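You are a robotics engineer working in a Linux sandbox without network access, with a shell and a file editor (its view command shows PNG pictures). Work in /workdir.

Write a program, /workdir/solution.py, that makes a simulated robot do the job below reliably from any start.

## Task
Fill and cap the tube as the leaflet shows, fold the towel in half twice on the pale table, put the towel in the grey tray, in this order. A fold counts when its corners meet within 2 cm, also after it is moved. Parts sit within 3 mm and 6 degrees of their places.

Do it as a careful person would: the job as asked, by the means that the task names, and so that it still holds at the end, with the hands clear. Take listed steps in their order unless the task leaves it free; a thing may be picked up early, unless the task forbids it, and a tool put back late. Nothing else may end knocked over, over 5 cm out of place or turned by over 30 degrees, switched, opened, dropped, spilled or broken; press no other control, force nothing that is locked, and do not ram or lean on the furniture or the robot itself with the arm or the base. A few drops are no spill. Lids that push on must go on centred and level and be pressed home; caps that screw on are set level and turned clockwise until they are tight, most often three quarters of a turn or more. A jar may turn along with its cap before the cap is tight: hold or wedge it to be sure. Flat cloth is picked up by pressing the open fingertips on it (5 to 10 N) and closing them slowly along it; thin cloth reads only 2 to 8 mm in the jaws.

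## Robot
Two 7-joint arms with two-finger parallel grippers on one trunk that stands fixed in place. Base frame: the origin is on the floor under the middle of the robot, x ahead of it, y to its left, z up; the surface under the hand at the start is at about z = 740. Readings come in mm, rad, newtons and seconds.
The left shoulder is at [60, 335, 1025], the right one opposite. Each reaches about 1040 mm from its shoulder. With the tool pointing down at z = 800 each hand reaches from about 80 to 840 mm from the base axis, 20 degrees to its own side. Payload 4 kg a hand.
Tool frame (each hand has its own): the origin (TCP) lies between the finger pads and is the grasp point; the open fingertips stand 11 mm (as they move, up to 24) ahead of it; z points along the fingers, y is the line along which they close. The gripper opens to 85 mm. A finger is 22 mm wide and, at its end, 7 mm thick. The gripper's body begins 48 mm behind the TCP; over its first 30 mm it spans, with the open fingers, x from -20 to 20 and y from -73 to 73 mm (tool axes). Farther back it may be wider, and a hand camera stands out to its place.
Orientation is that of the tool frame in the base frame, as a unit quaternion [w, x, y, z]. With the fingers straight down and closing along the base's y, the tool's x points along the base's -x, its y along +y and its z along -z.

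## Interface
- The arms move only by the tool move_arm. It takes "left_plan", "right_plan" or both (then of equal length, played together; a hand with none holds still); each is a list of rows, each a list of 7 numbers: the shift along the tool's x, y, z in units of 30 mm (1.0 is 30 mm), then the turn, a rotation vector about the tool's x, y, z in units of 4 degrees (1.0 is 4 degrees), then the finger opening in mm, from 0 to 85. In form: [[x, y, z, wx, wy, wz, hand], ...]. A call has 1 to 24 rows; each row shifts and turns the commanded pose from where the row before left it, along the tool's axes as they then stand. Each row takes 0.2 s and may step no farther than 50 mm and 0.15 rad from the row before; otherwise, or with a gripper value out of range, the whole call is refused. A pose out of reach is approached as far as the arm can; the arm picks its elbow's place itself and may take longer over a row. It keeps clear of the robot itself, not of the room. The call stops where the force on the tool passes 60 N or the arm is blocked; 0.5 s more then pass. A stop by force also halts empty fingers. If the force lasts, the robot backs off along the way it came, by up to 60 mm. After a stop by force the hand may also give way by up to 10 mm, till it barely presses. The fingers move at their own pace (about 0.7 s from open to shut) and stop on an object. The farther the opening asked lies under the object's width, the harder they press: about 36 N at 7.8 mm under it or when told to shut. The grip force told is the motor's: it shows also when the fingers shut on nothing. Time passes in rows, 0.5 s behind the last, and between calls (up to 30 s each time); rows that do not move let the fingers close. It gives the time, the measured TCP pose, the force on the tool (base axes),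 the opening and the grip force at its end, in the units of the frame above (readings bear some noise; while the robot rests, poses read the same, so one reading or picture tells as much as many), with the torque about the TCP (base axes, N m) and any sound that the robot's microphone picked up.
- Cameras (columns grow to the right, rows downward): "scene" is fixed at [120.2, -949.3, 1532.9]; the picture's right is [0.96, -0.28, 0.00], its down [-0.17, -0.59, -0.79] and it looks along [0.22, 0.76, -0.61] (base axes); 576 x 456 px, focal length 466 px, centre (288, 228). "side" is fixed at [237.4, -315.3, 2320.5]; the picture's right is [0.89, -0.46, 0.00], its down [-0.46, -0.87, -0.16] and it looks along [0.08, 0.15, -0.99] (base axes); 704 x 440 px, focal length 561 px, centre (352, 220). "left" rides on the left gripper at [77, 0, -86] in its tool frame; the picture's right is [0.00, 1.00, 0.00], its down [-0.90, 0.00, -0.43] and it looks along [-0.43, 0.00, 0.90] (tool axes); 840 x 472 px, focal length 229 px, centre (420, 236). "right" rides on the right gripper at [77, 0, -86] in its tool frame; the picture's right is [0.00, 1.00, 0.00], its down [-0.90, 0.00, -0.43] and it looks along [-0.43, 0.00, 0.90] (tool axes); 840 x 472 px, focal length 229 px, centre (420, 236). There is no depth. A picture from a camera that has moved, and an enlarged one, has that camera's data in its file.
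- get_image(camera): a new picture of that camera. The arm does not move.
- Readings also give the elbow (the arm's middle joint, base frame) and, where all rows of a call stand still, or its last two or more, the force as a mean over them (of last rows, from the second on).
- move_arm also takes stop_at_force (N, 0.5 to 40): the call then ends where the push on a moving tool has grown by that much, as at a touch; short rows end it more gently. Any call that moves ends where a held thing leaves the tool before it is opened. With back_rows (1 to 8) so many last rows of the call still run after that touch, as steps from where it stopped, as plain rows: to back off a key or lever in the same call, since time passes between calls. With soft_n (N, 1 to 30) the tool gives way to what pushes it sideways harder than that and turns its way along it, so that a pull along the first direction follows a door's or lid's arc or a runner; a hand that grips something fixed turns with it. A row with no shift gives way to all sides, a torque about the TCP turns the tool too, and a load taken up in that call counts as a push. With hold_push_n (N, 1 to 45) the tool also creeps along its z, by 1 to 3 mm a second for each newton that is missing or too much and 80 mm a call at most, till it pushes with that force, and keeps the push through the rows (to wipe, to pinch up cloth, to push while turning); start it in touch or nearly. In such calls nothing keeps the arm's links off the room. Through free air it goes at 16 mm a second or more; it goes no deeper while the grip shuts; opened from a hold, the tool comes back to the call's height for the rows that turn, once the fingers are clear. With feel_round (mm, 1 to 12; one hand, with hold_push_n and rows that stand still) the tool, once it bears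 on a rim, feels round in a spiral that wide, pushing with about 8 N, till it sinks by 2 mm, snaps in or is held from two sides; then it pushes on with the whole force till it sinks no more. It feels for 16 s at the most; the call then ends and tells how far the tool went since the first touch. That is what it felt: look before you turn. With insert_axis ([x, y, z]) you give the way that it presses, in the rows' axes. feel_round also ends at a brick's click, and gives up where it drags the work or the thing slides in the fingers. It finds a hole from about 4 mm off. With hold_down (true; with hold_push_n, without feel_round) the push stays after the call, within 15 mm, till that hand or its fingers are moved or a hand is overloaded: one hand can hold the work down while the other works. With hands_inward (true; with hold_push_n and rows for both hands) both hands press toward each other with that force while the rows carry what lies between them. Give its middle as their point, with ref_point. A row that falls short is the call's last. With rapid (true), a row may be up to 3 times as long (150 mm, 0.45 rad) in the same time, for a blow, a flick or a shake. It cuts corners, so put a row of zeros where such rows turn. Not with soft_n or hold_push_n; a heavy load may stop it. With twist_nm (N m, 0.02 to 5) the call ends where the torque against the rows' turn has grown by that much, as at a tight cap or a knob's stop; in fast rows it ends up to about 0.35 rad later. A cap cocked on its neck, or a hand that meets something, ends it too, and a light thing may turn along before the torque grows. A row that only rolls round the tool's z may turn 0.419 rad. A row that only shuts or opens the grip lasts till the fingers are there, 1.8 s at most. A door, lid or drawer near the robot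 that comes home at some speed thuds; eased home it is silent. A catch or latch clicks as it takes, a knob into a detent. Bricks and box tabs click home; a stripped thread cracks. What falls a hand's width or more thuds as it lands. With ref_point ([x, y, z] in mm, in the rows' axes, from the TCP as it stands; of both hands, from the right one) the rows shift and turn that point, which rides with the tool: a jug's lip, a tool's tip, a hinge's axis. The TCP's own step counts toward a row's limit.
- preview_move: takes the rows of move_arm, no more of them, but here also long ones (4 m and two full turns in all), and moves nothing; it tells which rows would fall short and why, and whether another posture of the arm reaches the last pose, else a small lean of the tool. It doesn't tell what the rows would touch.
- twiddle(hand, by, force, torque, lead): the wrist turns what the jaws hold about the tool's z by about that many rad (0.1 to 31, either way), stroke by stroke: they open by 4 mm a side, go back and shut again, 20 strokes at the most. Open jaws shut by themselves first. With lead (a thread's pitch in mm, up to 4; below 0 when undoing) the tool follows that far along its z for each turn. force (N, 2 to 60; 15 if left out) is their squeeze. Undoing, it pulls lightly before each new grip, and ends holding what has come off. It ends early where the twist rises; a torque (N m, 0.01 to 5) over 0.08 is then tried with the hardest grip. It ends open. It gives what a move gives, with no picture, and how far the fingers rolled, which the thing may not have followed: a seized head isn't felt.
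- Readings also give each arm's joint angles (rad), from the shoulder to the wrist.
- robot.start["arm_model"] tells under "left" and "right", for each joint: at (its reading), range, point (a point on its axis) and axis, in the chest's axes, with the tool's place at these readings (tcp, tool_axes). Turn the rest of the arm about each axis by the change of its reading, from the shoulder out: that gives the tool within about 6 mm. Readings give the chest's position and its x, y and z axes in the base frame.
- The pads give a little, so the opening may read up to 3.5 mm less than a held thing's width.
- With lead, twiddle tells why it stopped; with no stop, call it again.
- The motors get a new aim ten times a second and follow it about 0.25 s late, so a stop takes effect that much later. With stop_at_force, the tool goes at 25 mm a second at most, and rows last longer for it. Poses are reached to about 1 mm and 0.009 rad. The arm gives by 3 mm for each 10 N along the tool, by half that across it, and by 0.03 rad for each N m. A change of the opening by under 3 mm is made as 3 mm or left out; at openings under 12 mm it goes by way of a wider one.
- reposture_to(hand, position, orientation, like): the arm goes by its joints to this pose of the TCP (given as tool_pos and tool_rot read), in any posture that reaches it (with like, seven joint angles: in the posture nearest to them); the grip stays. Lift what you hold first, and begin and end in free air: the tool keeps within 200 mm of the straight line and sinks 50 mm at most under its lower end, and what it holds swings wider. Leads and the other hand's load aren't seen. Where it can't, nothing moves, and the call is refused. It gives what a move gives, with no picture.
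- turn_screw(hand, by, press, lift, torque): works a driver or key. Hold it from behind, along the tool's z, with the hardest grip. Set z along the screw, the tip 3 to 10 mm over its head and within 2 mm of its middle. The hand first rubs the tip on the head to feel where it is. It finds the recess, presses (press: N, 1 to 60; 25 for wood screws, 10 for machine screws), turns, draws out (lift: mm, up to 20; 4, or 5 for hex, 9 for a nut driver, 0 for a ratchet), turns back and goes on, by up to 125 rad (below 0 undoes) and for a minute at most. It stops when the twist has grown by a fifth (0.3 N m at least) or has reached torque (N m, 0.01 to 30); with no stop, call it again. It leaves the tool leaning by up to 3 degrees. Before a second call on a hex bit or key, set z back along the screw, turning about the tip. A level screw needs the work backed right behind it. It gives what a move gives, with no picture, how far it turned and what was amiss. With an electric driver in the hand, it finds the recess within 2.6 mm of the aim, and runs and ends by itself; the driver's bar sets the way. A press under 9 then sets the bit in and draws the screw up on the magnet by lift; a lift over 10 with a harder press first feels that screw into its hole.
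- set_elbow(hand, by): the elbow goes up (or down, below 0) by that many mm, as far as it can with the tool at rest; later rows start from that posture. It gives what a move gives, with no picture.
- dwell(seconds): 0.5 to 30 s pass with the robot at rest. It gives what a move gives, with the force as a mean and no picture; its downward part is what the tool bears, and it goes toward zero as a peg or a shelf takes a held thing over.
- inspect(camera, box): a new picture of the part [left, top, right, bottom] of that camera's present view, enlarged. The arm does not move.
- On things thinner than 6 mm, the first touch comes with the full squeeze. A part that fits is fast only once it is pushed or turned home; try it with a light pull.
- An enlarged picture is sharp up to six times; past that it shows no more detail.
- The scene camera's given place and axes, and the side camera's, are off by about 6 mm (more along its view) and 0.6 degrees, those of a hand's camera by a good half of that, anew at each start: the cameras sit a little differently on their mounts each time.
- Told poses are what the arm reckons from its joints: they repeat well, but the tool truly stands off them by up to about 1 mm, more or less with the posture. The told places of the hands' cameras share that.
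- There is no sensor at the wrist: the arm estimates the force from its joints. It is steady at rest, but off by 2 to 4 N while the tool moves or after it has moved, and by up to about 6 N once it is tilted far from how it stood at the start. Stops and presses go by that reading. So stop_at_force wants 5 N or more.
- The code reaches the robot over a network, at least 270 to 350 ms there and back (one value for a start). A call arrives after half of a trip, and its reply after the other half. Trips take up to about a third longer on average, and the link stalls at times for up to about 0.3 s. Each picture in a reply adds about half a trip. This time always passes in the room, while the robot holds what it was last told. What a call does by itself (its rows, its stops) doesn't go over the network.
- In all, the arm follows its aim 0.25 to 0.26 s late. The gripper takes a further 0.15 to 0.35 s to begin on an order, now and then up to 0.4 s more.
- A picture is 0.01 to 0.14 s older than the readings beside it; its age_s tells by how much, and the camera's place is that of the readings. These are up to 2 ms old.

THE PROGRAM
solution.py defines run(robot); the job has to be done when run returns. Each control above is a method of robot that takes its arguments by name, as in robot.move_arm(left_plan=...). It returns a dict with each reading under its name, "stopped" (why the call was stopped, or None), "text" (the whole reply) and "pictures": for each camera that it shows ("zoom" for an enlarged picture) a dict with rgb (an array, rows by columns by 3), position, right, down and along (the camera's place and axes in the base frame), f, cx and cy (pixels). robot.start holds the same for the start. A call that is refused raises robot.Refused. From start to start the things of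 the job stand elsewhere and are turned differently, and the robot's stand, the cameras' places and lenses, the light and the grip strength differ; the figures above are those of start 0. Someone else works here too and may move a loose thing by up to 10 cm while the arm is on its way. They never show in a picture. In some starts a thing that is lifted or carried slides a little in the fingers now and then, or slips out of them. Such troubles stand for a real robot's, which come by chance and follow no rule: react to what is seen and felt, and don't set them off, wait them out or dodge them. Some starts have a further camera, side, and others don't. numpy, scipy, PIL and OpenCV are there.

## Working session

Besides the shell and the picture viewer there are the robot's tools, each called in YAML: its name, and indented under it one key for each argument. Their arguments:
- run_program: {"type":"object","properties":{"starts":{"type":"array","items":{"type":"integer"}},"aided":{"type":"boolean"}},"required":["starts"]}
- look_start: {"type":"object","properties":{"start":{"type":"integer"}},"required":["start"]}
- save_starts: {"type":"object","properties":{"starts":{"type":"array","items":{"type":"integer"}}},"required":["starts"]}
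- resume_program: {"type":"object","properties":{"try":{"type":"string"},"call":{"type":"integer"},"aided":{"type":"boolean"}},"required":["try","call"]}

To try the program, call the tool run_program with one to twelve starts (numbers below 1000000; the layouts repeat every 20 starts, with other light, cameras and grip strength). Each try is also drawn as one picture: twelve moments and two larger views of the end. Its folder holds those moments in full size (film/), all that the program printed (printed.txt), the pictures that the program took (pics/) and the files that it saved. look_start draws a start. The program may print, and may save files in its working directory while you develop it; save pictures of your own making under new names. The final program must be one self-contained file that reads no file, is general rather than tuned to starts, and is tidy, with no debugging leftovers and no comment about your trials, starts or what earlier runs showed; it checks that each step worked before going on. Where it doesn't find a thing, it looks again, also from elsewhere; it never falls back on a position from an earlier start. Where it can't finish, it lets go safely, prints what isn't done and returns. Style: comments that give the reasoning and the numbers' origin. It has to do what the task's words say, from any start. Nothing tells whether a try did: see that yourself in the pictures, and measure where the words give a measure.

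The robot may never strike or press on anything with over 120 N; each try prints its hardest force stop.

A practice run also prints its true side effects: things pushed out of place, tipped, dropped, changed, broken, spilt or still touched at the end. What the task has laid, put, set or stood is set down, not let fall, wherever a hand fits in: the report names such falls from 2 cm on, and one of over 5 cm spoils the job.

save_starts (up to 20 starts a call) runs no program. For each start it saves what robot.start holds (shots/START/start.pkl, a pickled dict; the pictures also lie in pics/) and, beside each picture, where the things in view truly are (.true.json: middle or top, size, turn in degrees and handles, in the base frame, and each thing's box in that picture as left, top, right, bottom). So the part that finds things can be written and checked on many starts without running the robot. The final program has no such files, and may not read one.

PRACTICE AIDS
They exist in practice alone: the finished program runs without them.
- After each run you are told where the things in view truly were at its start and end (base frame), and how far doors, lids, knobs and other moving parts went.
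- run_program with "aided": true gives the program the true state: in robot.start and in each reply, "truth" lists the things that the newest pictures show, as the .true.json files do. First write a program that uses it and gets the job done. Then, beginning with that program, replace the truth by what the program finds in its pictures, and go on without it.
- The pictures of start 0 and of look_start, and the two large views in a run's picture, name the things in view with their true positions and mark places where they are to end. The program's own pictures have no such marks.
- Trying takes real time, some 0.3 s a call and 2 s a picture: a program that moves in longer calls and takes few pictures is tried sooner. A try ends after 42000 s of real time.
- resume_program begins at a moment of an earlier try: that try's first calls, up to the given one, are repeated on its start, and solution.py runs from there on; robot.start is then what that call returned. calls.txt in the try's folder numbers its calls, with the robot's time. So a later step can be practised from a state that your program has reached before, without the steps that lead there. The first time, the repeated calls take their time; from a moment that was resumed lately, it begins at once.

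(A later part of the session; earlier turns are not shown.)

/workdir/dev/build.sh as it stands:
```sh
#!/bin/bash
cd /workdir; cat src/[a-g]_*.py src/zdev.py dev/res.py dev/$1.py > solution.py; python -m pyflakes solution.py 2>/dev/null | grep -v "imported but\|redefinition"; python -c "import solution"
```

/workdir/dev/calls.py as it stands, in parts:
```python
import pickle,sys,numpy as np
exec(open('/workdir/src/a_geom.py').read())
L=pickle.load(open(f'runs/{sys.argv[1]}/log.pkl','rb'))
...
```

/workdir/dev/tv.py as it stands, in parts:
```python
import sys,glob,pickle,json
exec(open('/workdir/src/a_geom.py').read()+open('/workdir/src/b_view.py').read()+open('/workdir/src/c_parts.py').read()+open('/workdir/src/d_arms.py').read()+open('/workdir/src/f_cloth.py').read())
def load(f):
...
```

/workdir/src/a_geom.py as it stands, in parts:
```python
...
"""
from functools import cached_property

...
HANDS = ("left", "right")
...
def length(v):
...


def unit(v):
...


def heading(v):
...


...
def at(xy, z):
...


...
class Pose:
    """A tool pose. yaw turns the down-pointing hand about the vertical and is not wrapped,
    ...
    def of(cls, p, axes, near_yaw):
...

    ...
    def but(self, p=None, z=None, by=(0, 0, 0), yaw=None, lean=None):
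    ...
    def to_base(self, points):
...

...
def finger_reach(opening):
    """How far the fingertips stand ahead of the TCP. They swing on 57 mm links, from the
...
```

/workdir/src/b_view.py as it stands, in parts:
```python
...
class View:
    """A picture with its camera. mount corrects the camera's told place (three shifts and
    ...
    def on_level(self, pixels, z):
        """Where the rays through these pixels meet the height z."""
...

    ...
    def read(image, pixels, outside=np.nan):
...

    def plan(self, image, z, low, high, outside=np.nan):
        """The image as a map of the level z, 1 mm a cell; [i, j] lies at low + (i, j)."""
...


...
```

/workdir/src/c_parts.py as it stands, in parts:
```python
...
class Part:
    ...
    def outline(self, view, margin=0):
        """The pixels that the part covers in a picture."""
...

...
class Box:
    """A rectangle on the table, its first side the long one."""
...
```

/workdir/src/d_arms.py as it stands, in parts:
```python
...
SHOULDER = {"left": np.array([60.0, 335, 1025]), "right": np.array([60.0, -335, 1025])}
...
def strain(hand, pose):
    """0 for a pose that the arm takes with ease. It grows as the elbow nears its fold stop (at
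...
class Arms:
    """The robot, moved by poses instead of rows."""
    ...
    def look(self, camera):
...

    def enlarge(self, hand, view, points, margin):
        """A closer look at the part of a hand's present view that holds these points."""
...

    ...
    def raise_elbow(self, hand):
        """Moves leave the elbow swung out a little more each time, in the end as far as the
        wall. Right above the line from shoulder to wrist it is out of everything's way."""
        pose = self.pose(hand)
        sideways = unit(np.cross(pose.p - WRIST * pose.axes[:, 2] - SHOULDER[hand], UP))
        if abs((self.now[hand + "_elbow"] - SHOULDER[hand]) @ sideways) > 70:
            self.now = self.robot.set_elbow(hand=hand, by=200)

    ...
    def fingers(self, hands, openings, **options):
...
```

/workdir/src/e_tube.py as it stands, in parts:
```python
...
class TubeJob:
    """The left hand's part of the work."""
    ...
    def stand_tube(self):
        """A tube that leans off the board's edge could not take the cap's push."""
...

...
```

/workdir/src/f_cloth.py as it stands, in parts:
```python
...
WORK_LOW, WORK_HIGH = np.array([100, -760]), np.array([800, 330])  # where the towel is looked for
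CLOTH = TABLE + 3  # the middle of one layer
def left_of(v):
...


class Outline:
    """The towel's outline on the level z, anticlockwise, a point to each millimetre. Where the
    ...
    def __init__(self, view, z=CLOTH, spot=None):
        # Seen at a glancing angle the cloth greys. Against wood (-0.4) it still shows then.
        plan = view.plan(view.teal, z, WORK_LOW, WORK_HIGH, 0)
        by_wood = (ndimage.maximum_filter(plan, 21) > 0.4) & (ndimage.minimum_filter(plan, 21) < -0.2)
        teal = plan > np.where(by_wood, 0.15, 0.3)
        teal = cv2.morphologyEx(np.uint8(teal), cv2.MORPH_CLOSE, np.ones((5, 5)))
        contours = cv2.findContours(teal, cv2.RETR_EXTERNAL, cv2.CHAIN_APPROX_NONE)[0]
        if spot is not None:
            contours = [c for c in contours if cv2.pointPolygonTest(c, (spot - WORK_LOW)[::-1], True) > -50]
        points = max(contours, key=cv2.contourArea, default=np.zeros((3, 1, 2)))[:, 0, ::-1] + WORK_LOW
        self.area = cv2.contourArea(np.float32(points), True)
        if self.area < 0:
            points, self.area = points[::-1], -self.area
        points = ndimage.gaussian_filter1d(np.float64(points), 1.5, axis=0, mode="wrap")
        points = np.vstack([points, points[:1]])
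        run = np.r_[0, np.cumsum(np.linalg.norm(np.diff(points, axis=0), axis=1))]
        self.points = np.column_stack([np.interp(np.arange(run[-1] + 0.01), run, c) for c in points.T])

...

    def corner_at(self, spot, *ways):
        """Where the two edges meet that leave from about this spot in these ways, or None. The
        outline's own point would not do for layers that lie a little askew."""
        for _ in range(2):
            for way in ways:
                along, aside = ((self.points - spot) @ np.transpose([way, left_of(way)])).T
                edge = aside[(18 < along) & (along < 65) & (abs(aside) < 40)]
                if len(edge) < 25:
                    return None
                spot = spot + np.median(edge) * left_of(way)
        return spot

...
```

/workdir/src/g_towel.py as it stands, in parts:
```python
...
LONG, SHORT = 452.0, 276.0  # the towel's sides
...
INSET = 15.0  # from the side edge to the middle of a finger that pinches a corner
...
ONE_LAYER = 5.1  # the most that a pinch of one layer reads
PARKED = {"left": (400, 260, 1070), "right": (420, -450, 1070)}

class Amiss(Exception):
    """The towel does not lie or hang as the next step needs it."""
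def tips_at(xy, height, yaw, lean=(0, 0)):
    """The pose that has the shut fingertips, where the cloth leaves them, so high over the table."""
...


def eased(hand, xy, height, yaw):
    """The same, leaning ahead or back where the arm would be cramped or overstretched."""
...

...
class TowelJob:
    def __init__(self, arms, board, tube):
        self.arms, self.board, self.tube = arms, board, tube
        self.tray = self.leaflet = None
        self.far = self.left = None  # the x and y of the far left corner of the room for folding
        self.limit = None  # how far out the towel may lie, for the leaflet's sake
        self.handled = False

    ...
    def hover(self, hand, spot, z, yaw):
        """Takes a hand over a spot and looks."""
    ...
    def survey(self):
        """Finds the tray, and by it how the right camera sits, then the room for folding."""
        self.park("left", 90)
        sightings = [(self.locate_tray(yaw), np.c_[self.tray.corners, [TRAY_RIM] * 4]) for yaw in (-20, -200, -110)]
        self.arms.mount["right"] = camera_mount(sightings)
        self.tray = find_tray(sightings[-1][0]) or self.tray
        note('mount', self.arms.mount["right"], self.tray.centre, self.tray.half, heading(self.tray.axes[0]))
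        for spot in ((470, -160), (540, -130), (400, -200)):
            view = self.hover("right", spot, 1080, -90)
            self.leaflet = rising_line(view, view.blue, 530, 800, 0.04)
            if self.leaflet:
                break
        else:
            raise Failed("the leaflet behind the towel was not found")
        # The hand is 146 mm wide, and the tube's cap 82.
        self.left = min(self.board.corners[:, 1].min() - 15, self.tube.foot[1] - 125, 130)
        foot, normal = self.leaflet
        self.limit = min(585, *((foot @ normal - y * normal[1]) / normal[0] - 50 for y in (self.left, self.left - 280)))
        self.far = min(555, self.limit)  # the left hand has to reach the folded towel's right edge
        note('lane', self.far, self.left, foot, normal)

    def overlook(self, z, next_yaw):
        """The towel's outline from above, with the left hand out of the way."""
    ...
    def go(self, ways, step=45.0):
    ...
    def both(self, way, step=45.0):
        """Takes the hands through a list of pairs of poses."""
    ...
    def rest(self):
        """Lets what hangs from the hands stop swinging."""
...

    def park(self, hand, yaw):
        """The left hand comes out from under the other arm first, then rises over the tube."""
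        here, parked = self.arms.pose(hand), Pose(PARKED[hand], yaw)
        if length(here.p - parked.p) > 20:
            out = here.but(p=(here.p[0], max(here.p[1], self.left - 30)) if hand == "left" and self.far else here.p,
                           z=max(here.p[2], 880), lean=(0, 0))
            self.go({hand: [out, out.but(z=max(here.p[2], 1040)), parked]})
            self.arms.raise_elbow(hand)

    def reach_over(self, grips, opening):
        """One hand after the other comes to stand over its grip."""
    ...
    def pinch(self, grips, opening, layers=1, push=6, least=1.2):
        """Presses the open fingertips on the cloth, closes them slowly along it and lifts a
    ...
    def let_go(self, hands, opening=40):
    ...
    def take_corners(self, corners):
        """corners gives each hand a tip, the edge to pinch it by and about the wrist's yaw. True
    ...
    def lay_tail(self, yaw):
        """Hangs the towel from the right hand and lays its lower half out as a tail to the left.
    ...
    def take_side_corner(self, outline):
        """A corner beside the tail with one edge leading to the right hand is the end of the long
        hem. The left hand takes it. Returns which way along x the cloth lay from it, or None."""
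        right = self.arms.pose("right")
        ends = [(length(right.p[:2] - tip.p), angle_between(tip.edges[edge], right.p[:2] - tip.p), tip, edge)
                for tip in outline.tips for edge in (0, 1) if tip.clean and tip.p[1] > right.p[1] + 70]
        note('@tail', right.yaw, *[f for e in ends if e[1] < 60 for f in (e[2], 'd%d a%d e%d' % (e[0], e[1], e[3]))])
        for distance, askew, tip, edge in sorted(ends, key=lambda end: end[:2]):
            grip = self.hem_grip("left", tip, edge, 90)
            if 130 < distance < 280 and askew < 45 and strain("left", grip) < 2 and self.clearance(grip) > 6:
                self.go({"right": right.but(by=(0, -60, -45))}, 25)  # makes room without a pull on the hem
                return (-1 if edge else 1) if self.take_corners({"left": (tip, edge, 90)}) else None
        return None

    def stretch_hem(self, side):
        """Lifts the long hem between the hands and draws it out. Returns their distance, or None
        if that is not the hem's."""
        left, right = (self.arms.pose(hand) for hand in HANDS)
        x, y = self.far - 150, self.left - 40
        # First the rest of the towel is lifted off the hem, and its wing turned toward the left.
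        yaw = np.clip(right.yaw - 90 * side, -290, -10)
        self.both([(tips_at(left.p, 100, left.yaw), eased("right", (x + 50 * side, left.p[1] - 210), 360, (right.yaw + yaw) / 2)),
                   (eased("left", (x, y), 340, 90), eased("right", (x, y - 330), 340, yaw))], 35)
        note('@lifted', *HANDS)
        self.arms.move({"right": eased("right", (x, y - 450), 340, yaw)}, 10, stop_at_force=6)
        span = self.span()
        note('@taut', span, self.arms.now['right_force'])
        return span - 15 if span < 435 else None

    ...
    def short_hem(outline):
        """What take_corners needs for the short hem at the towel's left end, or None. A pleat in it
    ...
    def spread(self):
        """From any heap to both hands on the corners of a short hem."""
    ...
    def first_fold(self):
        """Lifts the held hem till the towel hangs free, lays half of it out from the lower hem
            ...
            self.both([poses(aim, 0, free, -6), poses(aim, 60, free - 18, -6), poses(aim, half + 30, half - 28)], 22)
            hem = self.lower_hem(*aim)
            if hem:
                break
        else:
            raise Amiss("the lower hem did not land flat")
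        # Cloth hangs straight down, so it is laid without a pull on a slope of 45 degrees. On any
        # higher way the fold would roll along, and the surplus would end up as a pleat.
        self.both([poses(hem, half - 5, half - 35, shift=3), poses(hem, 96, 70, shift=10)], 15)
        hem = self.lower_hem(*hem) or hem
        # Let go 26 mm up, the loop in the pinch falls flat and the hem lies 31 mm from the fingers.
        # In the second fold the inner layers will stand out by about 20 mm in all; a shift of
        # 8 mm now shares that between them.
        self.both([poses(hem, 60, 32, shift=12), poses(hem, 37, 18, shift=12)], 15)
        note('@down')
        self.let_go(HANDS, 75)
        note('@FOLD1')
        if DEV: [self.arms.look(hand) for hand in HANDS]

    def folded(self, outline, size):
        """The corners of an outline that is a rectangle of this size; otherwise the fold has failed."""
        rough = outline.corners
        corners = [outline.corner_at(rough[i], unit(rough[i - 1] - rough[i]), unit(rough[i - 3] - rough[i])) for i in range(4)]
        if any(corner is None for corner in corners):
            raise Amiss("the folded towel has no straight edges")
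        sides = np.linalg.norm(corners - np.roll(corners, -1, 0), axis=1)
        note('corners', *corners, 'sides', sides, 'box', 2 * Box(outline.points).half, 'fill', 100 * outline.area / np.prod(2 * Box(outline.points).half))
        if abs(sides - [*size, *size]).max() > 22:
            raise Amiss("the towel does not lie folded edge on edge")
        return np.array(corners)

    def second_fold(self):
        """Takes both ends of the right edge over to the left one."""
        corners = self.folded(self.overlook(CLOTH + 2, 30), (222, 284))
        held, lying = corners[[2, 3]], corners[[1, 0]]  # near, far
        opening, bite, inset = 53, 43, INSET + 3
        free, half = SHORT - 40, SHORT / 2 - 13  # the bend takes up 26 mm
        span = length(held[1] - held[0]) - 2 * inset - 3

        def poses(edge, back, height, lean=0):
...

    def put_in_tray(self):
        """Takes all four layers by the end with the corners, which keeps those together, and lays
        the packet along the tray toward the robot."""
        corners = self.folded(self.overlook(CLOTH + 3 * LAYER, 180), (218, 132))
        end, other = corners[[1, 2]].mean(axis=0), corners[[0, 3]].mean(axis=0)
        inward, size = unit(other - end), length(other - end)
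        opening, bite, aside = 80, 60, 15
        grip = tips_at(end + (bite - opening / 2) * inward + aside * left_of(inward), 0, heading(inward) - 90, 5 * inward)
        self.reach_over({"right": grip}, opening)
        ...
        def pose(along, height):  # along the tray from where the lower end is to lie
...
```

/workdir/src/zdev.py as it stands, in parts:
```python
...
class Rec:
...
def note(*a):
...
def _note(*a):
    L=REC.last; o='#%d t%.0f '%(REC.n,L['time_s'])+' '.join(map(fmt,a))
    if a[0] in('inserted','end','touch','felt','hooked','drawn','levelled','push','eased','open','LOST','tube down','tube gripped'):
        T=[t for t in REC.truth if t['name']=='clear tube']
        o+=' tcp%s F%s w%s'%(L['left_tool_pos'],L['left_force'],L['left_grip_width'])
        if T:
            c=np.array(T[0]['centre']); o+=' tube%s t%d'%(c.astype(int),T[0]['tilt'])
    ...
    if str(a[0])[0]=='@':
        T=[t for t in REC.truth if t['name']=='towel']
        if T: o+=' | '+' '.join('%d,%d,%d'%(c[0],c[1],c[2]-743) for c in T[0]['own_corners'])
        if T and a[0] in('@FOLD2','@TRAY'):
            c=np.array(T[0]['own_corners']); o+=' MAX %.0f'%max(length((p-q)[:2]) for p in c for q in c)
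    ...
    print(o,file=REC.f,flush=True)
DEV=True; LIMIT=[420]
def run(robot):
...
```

View /workdir/view/a.png

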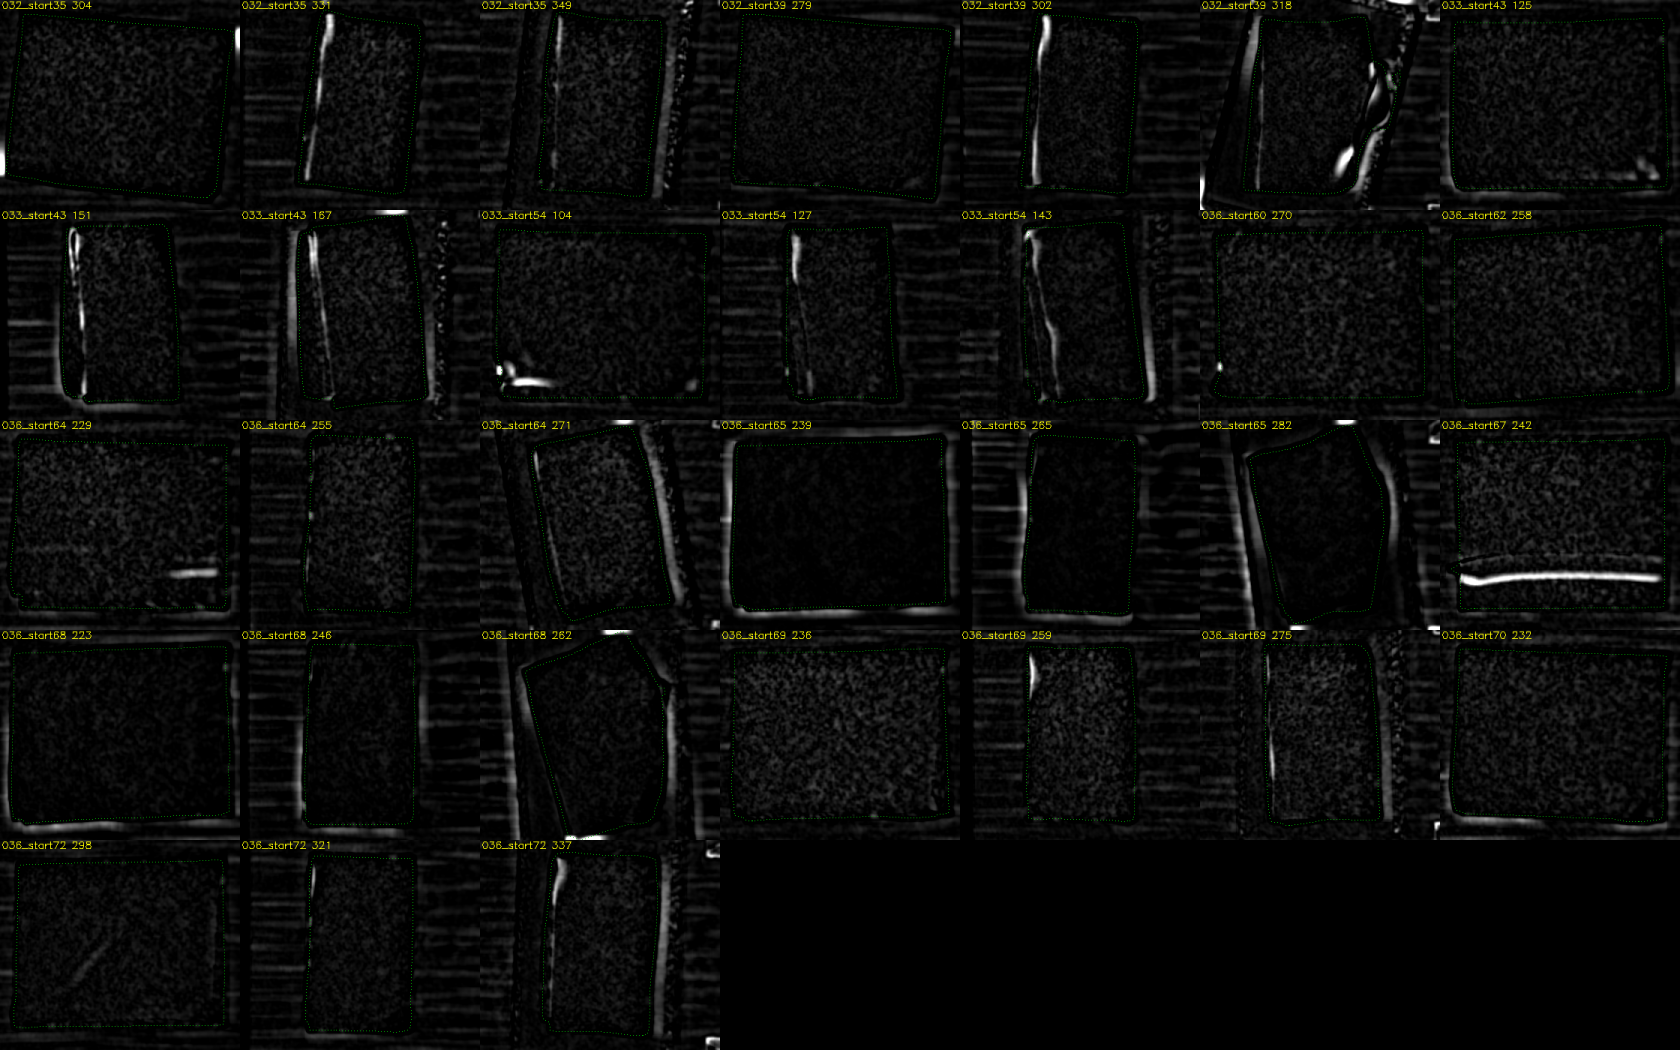

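```bash
cd /workdir && cp src/g_towel.py dev/g_towel_v036.py && python - <<'E'
import re
def sub(f,a,b,n=1):
    s=open(f).read(); assert s.count(a)>=1,(f,a); open(f,'w').write(s.replace(a,b) if n==0 else s.replace(a,b,n))
F='src/f_cloth.py'; G='src/g_towel.py'; D='src/d_arms.py'
sub(F,'''        plan = view.plan(view.teal, z, WORK_LOW, WORK_HIGH, 0)
''','''        plan = self.plan = view.plan(view.teal, z, WORK_LOW, WORK_HIGH, 0)
''')
sub(F,'''    def corner_at(self, spot, *ways):''','''    def creases(self, depth):
        """How many mm2 of grey lines, which are hems or steep folds, lie deeper inside than this."""
        inside = cv2.fillPoly(np.zeros(self.plan.shape, np.uint8), [np.int32(self.points - WORK_LOW)[:, ::-1]], 1)
        lines = ndimage.black_tophat(ndimage.gaussian_filter(self.plan, 1), 15) > 0.12
        return int(np.sum(lines & (ndimage.distance_transform_edt(inside) > depth)))

    def corner_at(self, spot, *ways):''')
sub(D,'''        pose = self.pose(hand)
        sideways =''','''        pose, joints = self.pose(hand), np.array(self.now[hand + "_joint angles"])
        if abs(joints[0]) > 1.8:  # the shoulder has flipped over, which leaves its first joint no room
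            joints[:3] -= np.pi * np.sign(joints[0]), 2 * joints[1], np.pi * np.sign(joints[2])
            with suppress(self.robot.Refused):
                self.now = self.robot.reposture_to(hand=hand, position=list(self.now[hand + "_tool_pos"]),
                                                   orientation=list(self.now[hand + "_tool_rot"]), like=joints.tolist())
            note('UNFLIP', hand, self.now[hand + "_joint angles"])
        sideways =''')
sub('src/a_geom.py','from functools import','from contextlib import suppress\nfrom functools import')
sub(G,'''        """The left hand comes out from under the other arm first, then rises over the tube."""
        here, parked = self.arms.pose(hand), Pose(PARKED[hand], yaw)
        if length(here.p - parked.p) > 20:
            out = here.but(p=(here.p[0], max(here.p[1], self.left - 30)) if hand == "left" and self.far else here.p,
                           z=max(here.p[2], 880), lean=(0, 0))
            self.go({hand: [out, out.but(z=max(here.p[2], 1040)), parked]})
            self.arms.raise_elbow(hand)
''','''        """The arms part first, then the left hand rises over the tube."""
        left, right = (self.arms.pose(hand) for hand in HANDS)
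        if length(left.p - PARKED) > 20:
            out = left.but(p=(left.p[0], max(left.p[1], self.left - 30)), z=max(left.p[2], 880), lean=(0, 0))
            self.go({"left": [out, out.but(z=max(left.p[2], 1040)), Pose(PARKED, yaw)],
                     "right": right.but(p=(right.p[0], min(right.p[1], self.left - 220)), z=max(right.p[2], 880))})
            self.arms.raise_elbow("left")
''')
sub(G,'def park(self, hand, yaw):','def park_left(self, yaw):')
sub(G,'self.park("left", ','self.park_left(',0)
sub(G,'PARKED = {"left": (400, 260, 1070), "right": (420, -450, 1070)}','PARKED = (400, 260, 1070)  # the left hand waits over the board')
sub(G,'''        self.far = self.left = None  # the x and y of the far left corner of the room for folding
''','''        # The far left corner of the room for folding. The hand is 146 mm wide, and the tube's cap 82.
        self.far, self.left = None, min(board.corners[:, 1].min() - 15, tube.foot[1] - 125, 130)
''')
sub(G,'''        # The hand is 146 mm wide, and the tube's cap 82.
        self.left = min(self.board.corners[:, 1].min() - 15, self.tube.foot[1] - 125, 130)
''','')
sub(G,'(tips_at(left.p, 100, left.yaw), eased(','(left.but(by=(-15, 25, 70)), eased(')
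sub(G,'''        for distance, askew, tip, edge in sorted(ends, key=lambda end: end[:2]):
''','''        for distance, askew, tip, edge in sorted(ends, key=lambda end: abs(end[0] - 220) + 2 * abs(end[2].angle - 90) + end[1] / 9):
            if DEV and not GATE(tip): continue
''')
# fold 1
sub(G,'self.both([poses(hem, half - 5, half - 35, shift=3), poses(hem, 96, 70, shift=10)], 15)','self.both([poses(hem, half - 8, half - 31, shift=2), poses(hem, 93, 73, shift=7)], 15)')
sub(G,'self.both([poses(hem, 60, 32, shift=12), poses(hem, 37, 18, shift=12)], 15)','self.both([poses(hem, 58, 35, shift=9), poses(hem, 36, 18, shift=9)], 15)')
sub(G,"""'fill', 100 * outline.area / np.prod(2 * Box(outline.points).half))
        if abs(sides - [*size, *size]).max() > 22:""","""'fill', 100 * outline.area / np.prod(2 * Box(outline.points).half), 'creases', outline.creases(10), outline.creases(16))
        if abs(sides - [*size, *size]).max() > 22 or outline.creases(16) > 700:""")
s=open(G).read(); a=s.index('    def second_fold(self):'); b=s.index('    def put_in_tray(self):')
s=s[:a]+'''    def edge_seen(self, edge, inward):
        """The near and far end of an edge, each from the hand that is over it."""
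        ahead = unit(edge[1] - edge[0])
        seen = [Outline(self.arms.look(hand), CLOTH + 3, spot).corner_at(spot, side * ahead, inward * left_of(ahead))
                for hand, spot, side in zip(HANDS, edge, (1, -1))]
        note('@edge', *seen)
        if any(corner is None for corner in seen):
            raise Amiss("the towel's edge is not where it was")
        return np.array(seen)

    def second_fold(self):
        """Takes both ends of the right edge over to the left one."""
        corners = self.folded(self.overlook(CLOTH + 2, 30), (222, 284))
        held, lying = corners[[2, 3]], corners[[1, 0]]  # near, far
        opening, bite, inset = 58, 48, INSET + 3
        free, half = SHORT - bite + 3, SHORT / 2 - 13  # the bend takes up 26 mm

        def poses(edge, back, height, lean=0):
            ahead, span = unit(edge[1] - edge[0]), length(held[1] - held[0]) - 2 * inset - 3
            return [tips_at(edge[0] + along * ahead - back * left_of(ahead), height, heading(ahead) + turned, lean * left_of(ahead))
                    for along, turned in ((inset, 0), (inset + span, -180))]

        # The lean puts one finger on the table and the other on two layers.
        self.reach_over(dict(zip(HANDS, poses(held, opening / 2 - bite, 0, 6))), opening)
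        held = self.edge_seen(held, 1)
        if not self.pinch(dict(zip(HANDS, poses(held, opening / 2 - bite, 0, 6))), opening, 2, 8, least=3.6):
            raise Amiss("both layers of the edge could not be taken")
        self.both([poses(held, -48, 45), poses(held, half - free + 5, free - half + 3)], 15)
        # The lower layer's edge springs ahead when it is let go, and is to lie a little short.
        for way in (((half + 5, free - half), (98, 70)), ((70, 42), (50, 32))):
            lying = self.edge_seen(lying, -1)
            self.both([poses(lying, *point) for point in way], 15)
        note('@down')
        self.let_go(HANDS, 70)
        note('@FOLD2')

'''+s[b:]
open(G,'w').write(s)
sub('src/zdev.py','DEV=True;','def GATE(tip): return True\nDEV=True;')
sub('src/zdev.py',"if T and a[0] in('@FOLD2','@TRAY'):","if T and a[0] in('@FOLD2','@TRAY','@MOVED'):")
E
cat > dev/x37.py <<'E'
def true_corners():
    return np.array([t for t in REC.truth if t['name']=='towel'][0]['own_corners'],float)
def GATE(tip):
    C=true_corners(); a=np.argmax(C[:,2]); ok=length(C[3-a][:2]-tip.p)<15
    if not ok: note('gated',tip)
    return ok
def closeups(j,c,ahead):
    v=j.hover("right",c[1]+[-15,15],830,-45); j.arms.enlarge("right",v,[at(c[1],755)],50)
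def packet(j):
    o=Outline(j.hover("right",(j.far-125,j.left-130),1030,-90),CLOTH+15); r=o.corners
    c=[o.corner_at(r[i],unit(r[i-1]-r[i]),unit(r[i-3]-r[i])) for i in range(4)]
    c=np.array([r[i] if q is None else q for i,q in enumerate(c)])
    note('corners',*c,'sides',np.linalg.norm(c-np.roll(c,-1,0),axis=1),'box',2*Box(o.points).half,'fill',100*o.area/np.prod(2*Box(o.points).half),'creases',o.creases(10),o.creases(16))
    ahead=unit(c[0]+c[3]-c[1]-c[2]); note('AHEAD',heading(ahead)); return c,ahead
def carry(j,grip,opening,d,free,push,drop,end_lean=(0,0)):
    g=grip.to_base([0,0,finger_reach(4)])[:2]
    j.reach_over({"right":grip},opening)
    j.pinch({"right":grip},opening,4,push)
    P=lambda along,h,l=(0,0): tips_at(g+along*d,h,grip.yaw,l)
    j.go({"right":[P(70,100),P(110,free+60),P(free+20,free+45)]},22)
    note('@hanging'); j.rest()
    j.go({"right":[P(free+25,free-2),P(free-30,free-22),P(30,55),P(0,drop,end_lean)]},15)
    note('@down')
    j.arms.fingers(["right"],[25,35,45,55]); j.let_go(["right"],80)
def variant(j,name,c,ahead):
    side=left_of(ahead); size=length(c[0]+c[3]-c[1]-c[2])/2
    if name=='taco':
        b=unit(ahead-side); d=unit(c[3]-c[1])
        carry(j,tips_at(c[1]+33*b,0,heading(b)),84,d,length(c[3]-c[1])-20,8,8)
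    elif name=='far':
        carry(j,tips_at((c[0]+c[3])/2-20*ahead,0,heading(ahead)-90,-6*ahead),80,-ahead,size-50,10,22)
    elif name=='lean':
        carry(j,tips_at((c[1]+c[2])/2+24*ahead+15*side,0,heading(ahead)-90,13*ahead),84,ahead,size-56,10,16,6*ahead)
    elif name=='ridge':
        carry(j,tips_at((c[1]+c[2])/2+55*ahead+15*side,8,heading(ahead)-90),84,ahead,size-87,10,20)
    note('@MOVED',name)
def job(robot):
    global ROUNDS,ATTEMPTS,YAWS
    LIMIT[0]=500
    ROUNDS=1; ATTEMPTS=2; YAWS=(-250,-205,-70,-160,-290,-115)
    arms=Arms(robot)
    arms.go("right", Pose([400, -400, 1080], -10))
    tj=TubeJob(arms); tj.survey(); tj.stand_tube()
    j=TowelJob(arms,tj.board,tj.tube)
    k=int(abs(true_corners()).sum())%4
    order=[('taco','far','lean','ridge'),('far','lean','taco','ridge'),('lean','taco','ridge','far'),('taco','ridge','lean','far')][k]
    j.survey(); j.spread(); j.first_fold(); j.second_fold(); j.park_left(90)
    for name in order:
        c,ahead=packet(j); closeups(j,c,ahead)
        variant(j,name,c,ahead)
        C=true_corners()
        if max(length((p-q)[:2]) for p in C for q in C)>60: break
    c,ahead=packet(j); closeups(j,c,ahead)
    # top layer alone?
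    b=unit(ahead-left_of(ahead))
    for opening in (36,46):
        grip=tips_at(c[1]+50*b,10,heading(b)-90)
        j.reach_over({"right":grip},opening)
        if j.pinch({"right":grip},opening,4,5): break
    note('@tail',*j.lay_tail(-250).tips)
E
python - <<'E'
import re
s=open('/workdir/src/g_towel.py').read()
print([l for l in s.split('\n') if 'park' in l])
E
dev/build.sh x37; cat dev/res.py | head -c 600
```

```text
['        self.park_left(90)', '        self.park_left(next_yaw)', '    def park_left(self, yaw):', '        self.park_left(150)', '                    self.park_left(150)']
STATES={256.6: {'mount': {'left': [-3.0, 2.545, -3.5500000000000003, -0.1, -0.0, 0.2], 'right': [-1.9, 1.7, 0.4, -0.0, -0.0, 0.1]}, 'tray': ([426.1, -509.8], [158.1, 103.1], -2.0), 'far': 555.0, 'left': 1.9, 'leaflet': ([735.0, -110.0], [1.0, -0.1]), 'board': ([450.0, 217.0], [155, 95], -7.0), 'tube': [545.0, 127.0, 837.0], 'yaw': {'left': 9.984162332183278, 'right': -90.0}, 'opening': {'left': 50.0, 'right': 50.0}, 'n': 99, 'stage': 'laid'}, 172.5: {'mount': {'left': [-4.3, 4.6129999999999995, -0.79, 0.2, 0.1, 0.2], 'right': [-2.1, -0.7, -2.6, -0.1, -0.1, -0.0]}, 'tray': ([386.0, -486.0], [15
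```

```bash
cd /workdir && sed -i 's/def carry(j,grip,opening,d,free,push,drop,end_lean=(0,0)):/def carry(j,grip,opening,d,free,push,drop,end_lean=(0,0),layers=4):/; s/j.pinch({"right":grip},opening,4,push)/j.pinch({"right":grip},opening,layers,push)/; s/tips_at(c\[1\]+33\*b,0,heading(b)),84,d,length(c\[3\]-c\[1\])-20,8,8)/tips_at(c[1]+31*b,0,heading(b)),84,d,length(c[3]-c[1])-20,8,8,layers=1)/' dev/x37.py && dev/build.sh x37 && cat > dev/fake.py <<'E'
"""a kinematic stand-in for the robot with a painted towel: catches Python errors and strained poses"""
import sys,os,numpy as np,cv2
sys.path.insert(0,'/workdir'); import solution as S
from scipy.spatial.transform import Rotation as R
class Fake:
    class Refused(Exception): pass
    def __init__(s):
        s.P={'left':np.array([400,260,1070.]),'right':np.array([420,-300,1100.])}
        s.R={'left':S.Pose([0,0,0],90).axes,'right':S.Pose([0,0,0],-90).axes}; s.w={'left':85,'right':85}; s.t=0; s.poly=None; s.held=4.4
        s.tray=np.array([420,-480]); s.start=s.reply()
    def reply(s,**k):
        r=dict(time_s=s.t,stopped=None,text='',pictures={},truth=[dict(name='towel',own_corners=[[*p,743] for p in (s.poly if s.poly is not None else np.zeros((4,2)))[:4]])])
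        for h in s.P:
            x,y,z,w=R.from_matrix(s.R[h]).as_quat()
            r.update({h+'_tool_pos':list(s.P[h]),h+'_tool_rot':[w,x,y,z],h+'_grip_width':max(s.w[h],s.held),h+'_gripper_force':30,h+'_force':[0,0,0],h+'_joint angles':[0.1]*7,h+'_elbow':S.SHOULDER[h]+[0,0,400]})
        r.update(k); return r
    def move_arm(s,**k):
        for h in s.P:
            rows=k.get(h+'_plan',[]); assert len(rows)<=24; worst=0
            for r in rows:
                assert np.linalg.norm(r[:3])*30<=50 and np.linalg.norm(r[3:6])*4<=8.6*(3 if k.get('rapid') else 1) and 0<=r[6]<=85 or k.get('rapid'),r
                s.P[h]=s.P[h]+s.R[h]@np.array(r[:3])*30; s.R[h]=s.R[h]@R.from_rotvec(np.radians(4*np.array(r[3:6]))).as_matrix(); s.w[h]=r[6]
                worst=max(worst,S.strain(h,S.Pose.of(s.P[h],s.R[h],0)))
            if worst>2.5: print('STRAIN',h,round(worst,1),s.P[h].round())
        s.t+=1+0.2*len(k.get('left_plan') or k['right_plan']); return s.reply()
    def dwell(s,seconds): s.t+=seconds; return s.reply()
    def pic(s,h):
        Rm=s.R[h]; p=dict(position=s.P[h]+Rm@[77,0,-86],right=Rm@[0,1,0],down=Rm@S.unit([-.9,0,-.43]),along=Rm@S.unit([-.43,0,.9]),f=229,cx=420,cy=236,rgb=np.zeros((472,840,3),np.uint8))
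        v=S.View(p); q=v.on_level(np.stack(np.meshgrid(np.arange(840)+.5,np.arange(472)+.5),-1),746)[...,:2]
        im=np.zeros((472,840,3),np.uint8)+np.uint8([220,195,150]); im[(abs(q-s.tray)<[160,105]).all(-1)]=(90,90,95)
        m=np.zeros((2000,2000),np.uint8); cv2.fillPoly(m,[np.int32(np.array(s.poly)+1000)],1); i=np.clip(np.int32(q+1000),0,1999)
        im[m[i[...,1],i[...,0]]>0]=(70,170,155); p['rgb']=im; return p
    def get_image(s,camera): return dict(pictures={camera:s.pic(camera)},text='')
    def inspect(s,camera,box): return dict(pictures={'zoom':s.pic(camera)},text='')
def rect(x0,x1,y0,y1): return np.array([[x1,y1],[x0,y1],[x0,y0],[x1,y0]],float)
def setup(left=40):
    os.makedirs('/tmp/fk',exist_ok=True); os.chdir('/tmp/fk')
    f=Fake(); r=f
    if hasattr(S,'Rec'): r=S.REC=S.Rec(f); S.REC.f=sys.stdout; S.LIMIT[0]=1e9
    a=S.Arms(r); a.yaw={'left':90,'right':-90}
    class T: foot=np.array([520,left+130,748.])
    j=S.TowelJob(a,S.Box(rect(260,570,left+15,left+205)),T); j.tray=S.Box(rect(260,580,-585,-375)); j.far=555; j.limit=585; j.leaflet=np.array([680.,-110]),np.array([1.,0])
    return f,j
E
cat > /tmp/t.py <<'E'
exec(open('/workdir/dev/fake.py').read())
f,j=setup(); f.poly=rect(290,566,-380,40)
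o=j.overlook(743,180); hem=j.short_hem(o); print(j.take_corners(hem))
f.poly=rect(324,550,-248,28); j.first_fold(); j.second_fold(); j.park_left(90); f.poly=rect(324,550,-108,28)
for n in ('taco','far','lean','ridge'):
    c,ahead=S.packet(j); S.closeups(j,c,ahead); S.variant(j,n,c,ahead)
j.lay_tail(-250); print(f.t)
E
python /tmp/t.py 2>&1 | cut -c1-170
```

```text
#5 t11 @corner left <289,40 a90 r457/179 C> | 566,40,0 290,40,0 290,-380,0 566,-380,0
#6 t11 @corner right <565,40 a90 r299/435 C> | 566,40,0 290,40,0 290,-380,0 566,-380,0
False
#9 t18 @hanging | 550,28,0 324,28,0 324,-248,0 550,-248,0 | l 297,14,435 w45.0/30 r 297,-234,435 w45.0/30
#12 t23 @landed <322,29 a90 r221/243 C> <322,-247 a90 r244/295 C> | 550,28,0 324,28,0 324,-248,0 550,-248,0
#15 t27 @landed <323,30 a90 r164/245 C> <323,-246 a90 r246/300 C> | 550,28,0 324,28,0 324,-248,0 550,-248,0
#16 t29 @down | 550,28,0 324,28,0 324,-248,0 550,-248,0 | l 359,25,15 w45.0/30 r 359,-223,15 w45.0/30
#18 t32 @FOLD1 | 550,28,0 324,28,0 324,-248,0 550,-248,0
#24 t43 corners [550.4  28. ] [323.9  28. ] [ 324.7 -248.1] [ 550.8 -247.9] sides [226.6 276.1 226.1 275.9] box [276. 227.] fill 99.6 creases 0 0
#28 t51 @edge [ 324.8 -247.1] [ 550.  -247.2] | 550,28,0 324,28,0 324,-248,0 550,-248,0
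#31 t56 @pinched left right | 550,28,0 324,28,0 324,-248,0 550,-248,0 | l 343,-231,-1 w4.4/30 r 529,-231,-1 w4.4/30
#32 t57 @lifted left right | 550,28,0 324,28,0 324,-248,0 550,-248,0 | l 343,-231,34 w4.4/30 r 529,-231,34 w4.4/30
#35 t60 @edge [324.  28.] [551.  28.] | 550,28,0 324,28,0 324,-248,0 550,-248,0
#38 t62 @edge [325.  28.] [550.  28.] | 550,28,0 324,28,0 324,-248,0 550,-248,0
#39 t64 @down | 550,28,0 324,28,0 324,-248,0 550,-248,0 | l 343,-22,29 w4.4/30 r 529,-22,29 w4.4/30
#41 t68 @FOLD2 | 550,28,0 324,28,0 324,-248,0 550,-248,0 MAX 357
#44 t77 corners [546.3  27.1] [328.   26.9] [ 328. -104.] [ 546.4 -104. ] sides [218.3 130.9 218.4 131.1] box [218.9 131. ] fill 99.8 creases 0 0
#44 t77 AHEAD 0.0
#51 t86 @pinched right | 550,28,0 324,28,0 324,-108,0 550,-108,0 | r 350,5,-12 w4.4/30
#53 t93 @hanging | 550,28,0 324,28,0 324,-108,0 550,-108,0 | l 400,260,303 w70.0/30 r 568,-126,277 w4.4/30
#56 t102 @down | 550,28,0 324,28,0 324,-108,0 550,-108,0 | l 400,260,303 w70.0/30 r 350,5,5 w4.4/30
#59 t107 @MOVED taco | 550,28,0 324,28,0 324,-108,0 550,-108,0 MAX 264
#61 t110 corners [546.3  27.1] [328.   26.9] [ 328. -104.] [ 546.4 -104. ] sides [218.3 130.9 218.4 131.1] box [218.9 131. ] fill 99.8 creases 0 0
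#61 t110 AHEAD 0.0
#68 t121 @pinched right | 550,28,0 324,28,0 324,-108,0 550,-108,0 | r 529,-38,-2 w4.4/30
#69 t122 @lifted right | 550,28,0 324,28,0 324,-108,0 550,-108,0 | r 529,-38,33 w4.4/30
#70 t126 @hanging | 550,28,0 324,28,0 324,-108,0 550,-108,0 | l 400,260,303 w70.0/30 r 338,-39,210 w4.4/30
#72 t133 @down | 550,28,0 324,28,0 324,-108,0 550,-108,0 | l 400,260,303 w70.0/30 r 526,-38,19 w4.4/30
#75 t138 @MOVED far | 550,28,0 324,28,0 324,-108,0 550,-108,0 MAX 264
#77 t140 corners [546.3  27.1] [328.   26.9] [ 328. -104.] [ 546.4 -104. ] sides [218.3 130.9 218.4 131.1] box [218.9 131. ] fill 99.8 creases 0 0
#77 t140 AHEAD 0.0
#84 t151 @pinched right | 550,28,0 324,28,0 324,-108,0 550,-108,0 | r 347,-24,-4 w4.4/30
#85 t152 @lifted right | 550,28,0 324,28,0 324,-108,0 550,-108,0 | r 347,-24,31 w4.4/30
#86 t156 @hanging | 550,28,0 324,28,0 324,-108,0 550,-108,0 | l 400,260,303 w70.0/30 r 534,-23,204 w4.4/30
#88 t163 @down | 550,28,0 324,28,0 324,-108,0 550,-108,0 | l 400,260,303 w70.0/30 r 349,-24,13 w4.4/30
#91 t168 @MOVED lean | 550,28,0 324,28,0 324,-108,0 550,-108,0 MAX 264
#93 t170 corners [546.3  27.1] [328.   26.9] [ 328. -104.] [ 546.4 -104. ] sides [218.3 130.9 218.4 131.1] box [218.9 131. ] fill 99.8 creases 0 0
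#93 t170 AHEAD 0.0
#100 t180 @pinched right | 550,28,0 324,28,0 324,-108,0 550,-108,0 | r 383,-24,5 w4.4/30
#101 t182 @lifted right | 550,28,0 324,28,0 324,-108,0 550,-108,0 | r 383,-24,40 w4.4/30
#102 t185 @hanging | 550,28,0 324,28,0 324,-108,0 550,-108,0 | l 400,260,303 w70.0/30 r 534,-23,173 w4.4/30
#104 t191 @down | 550,28,0 324,28,0 324,-108,0 550,-108,0 | l 400,260,303 w70.0/30 r 383,-24,17 w4.4/30
#107 t196 @MOVED ridge | 550,28,0 324,28,0 324,-108,0 550,-108,0 MAX 264
211.40000000000003
```

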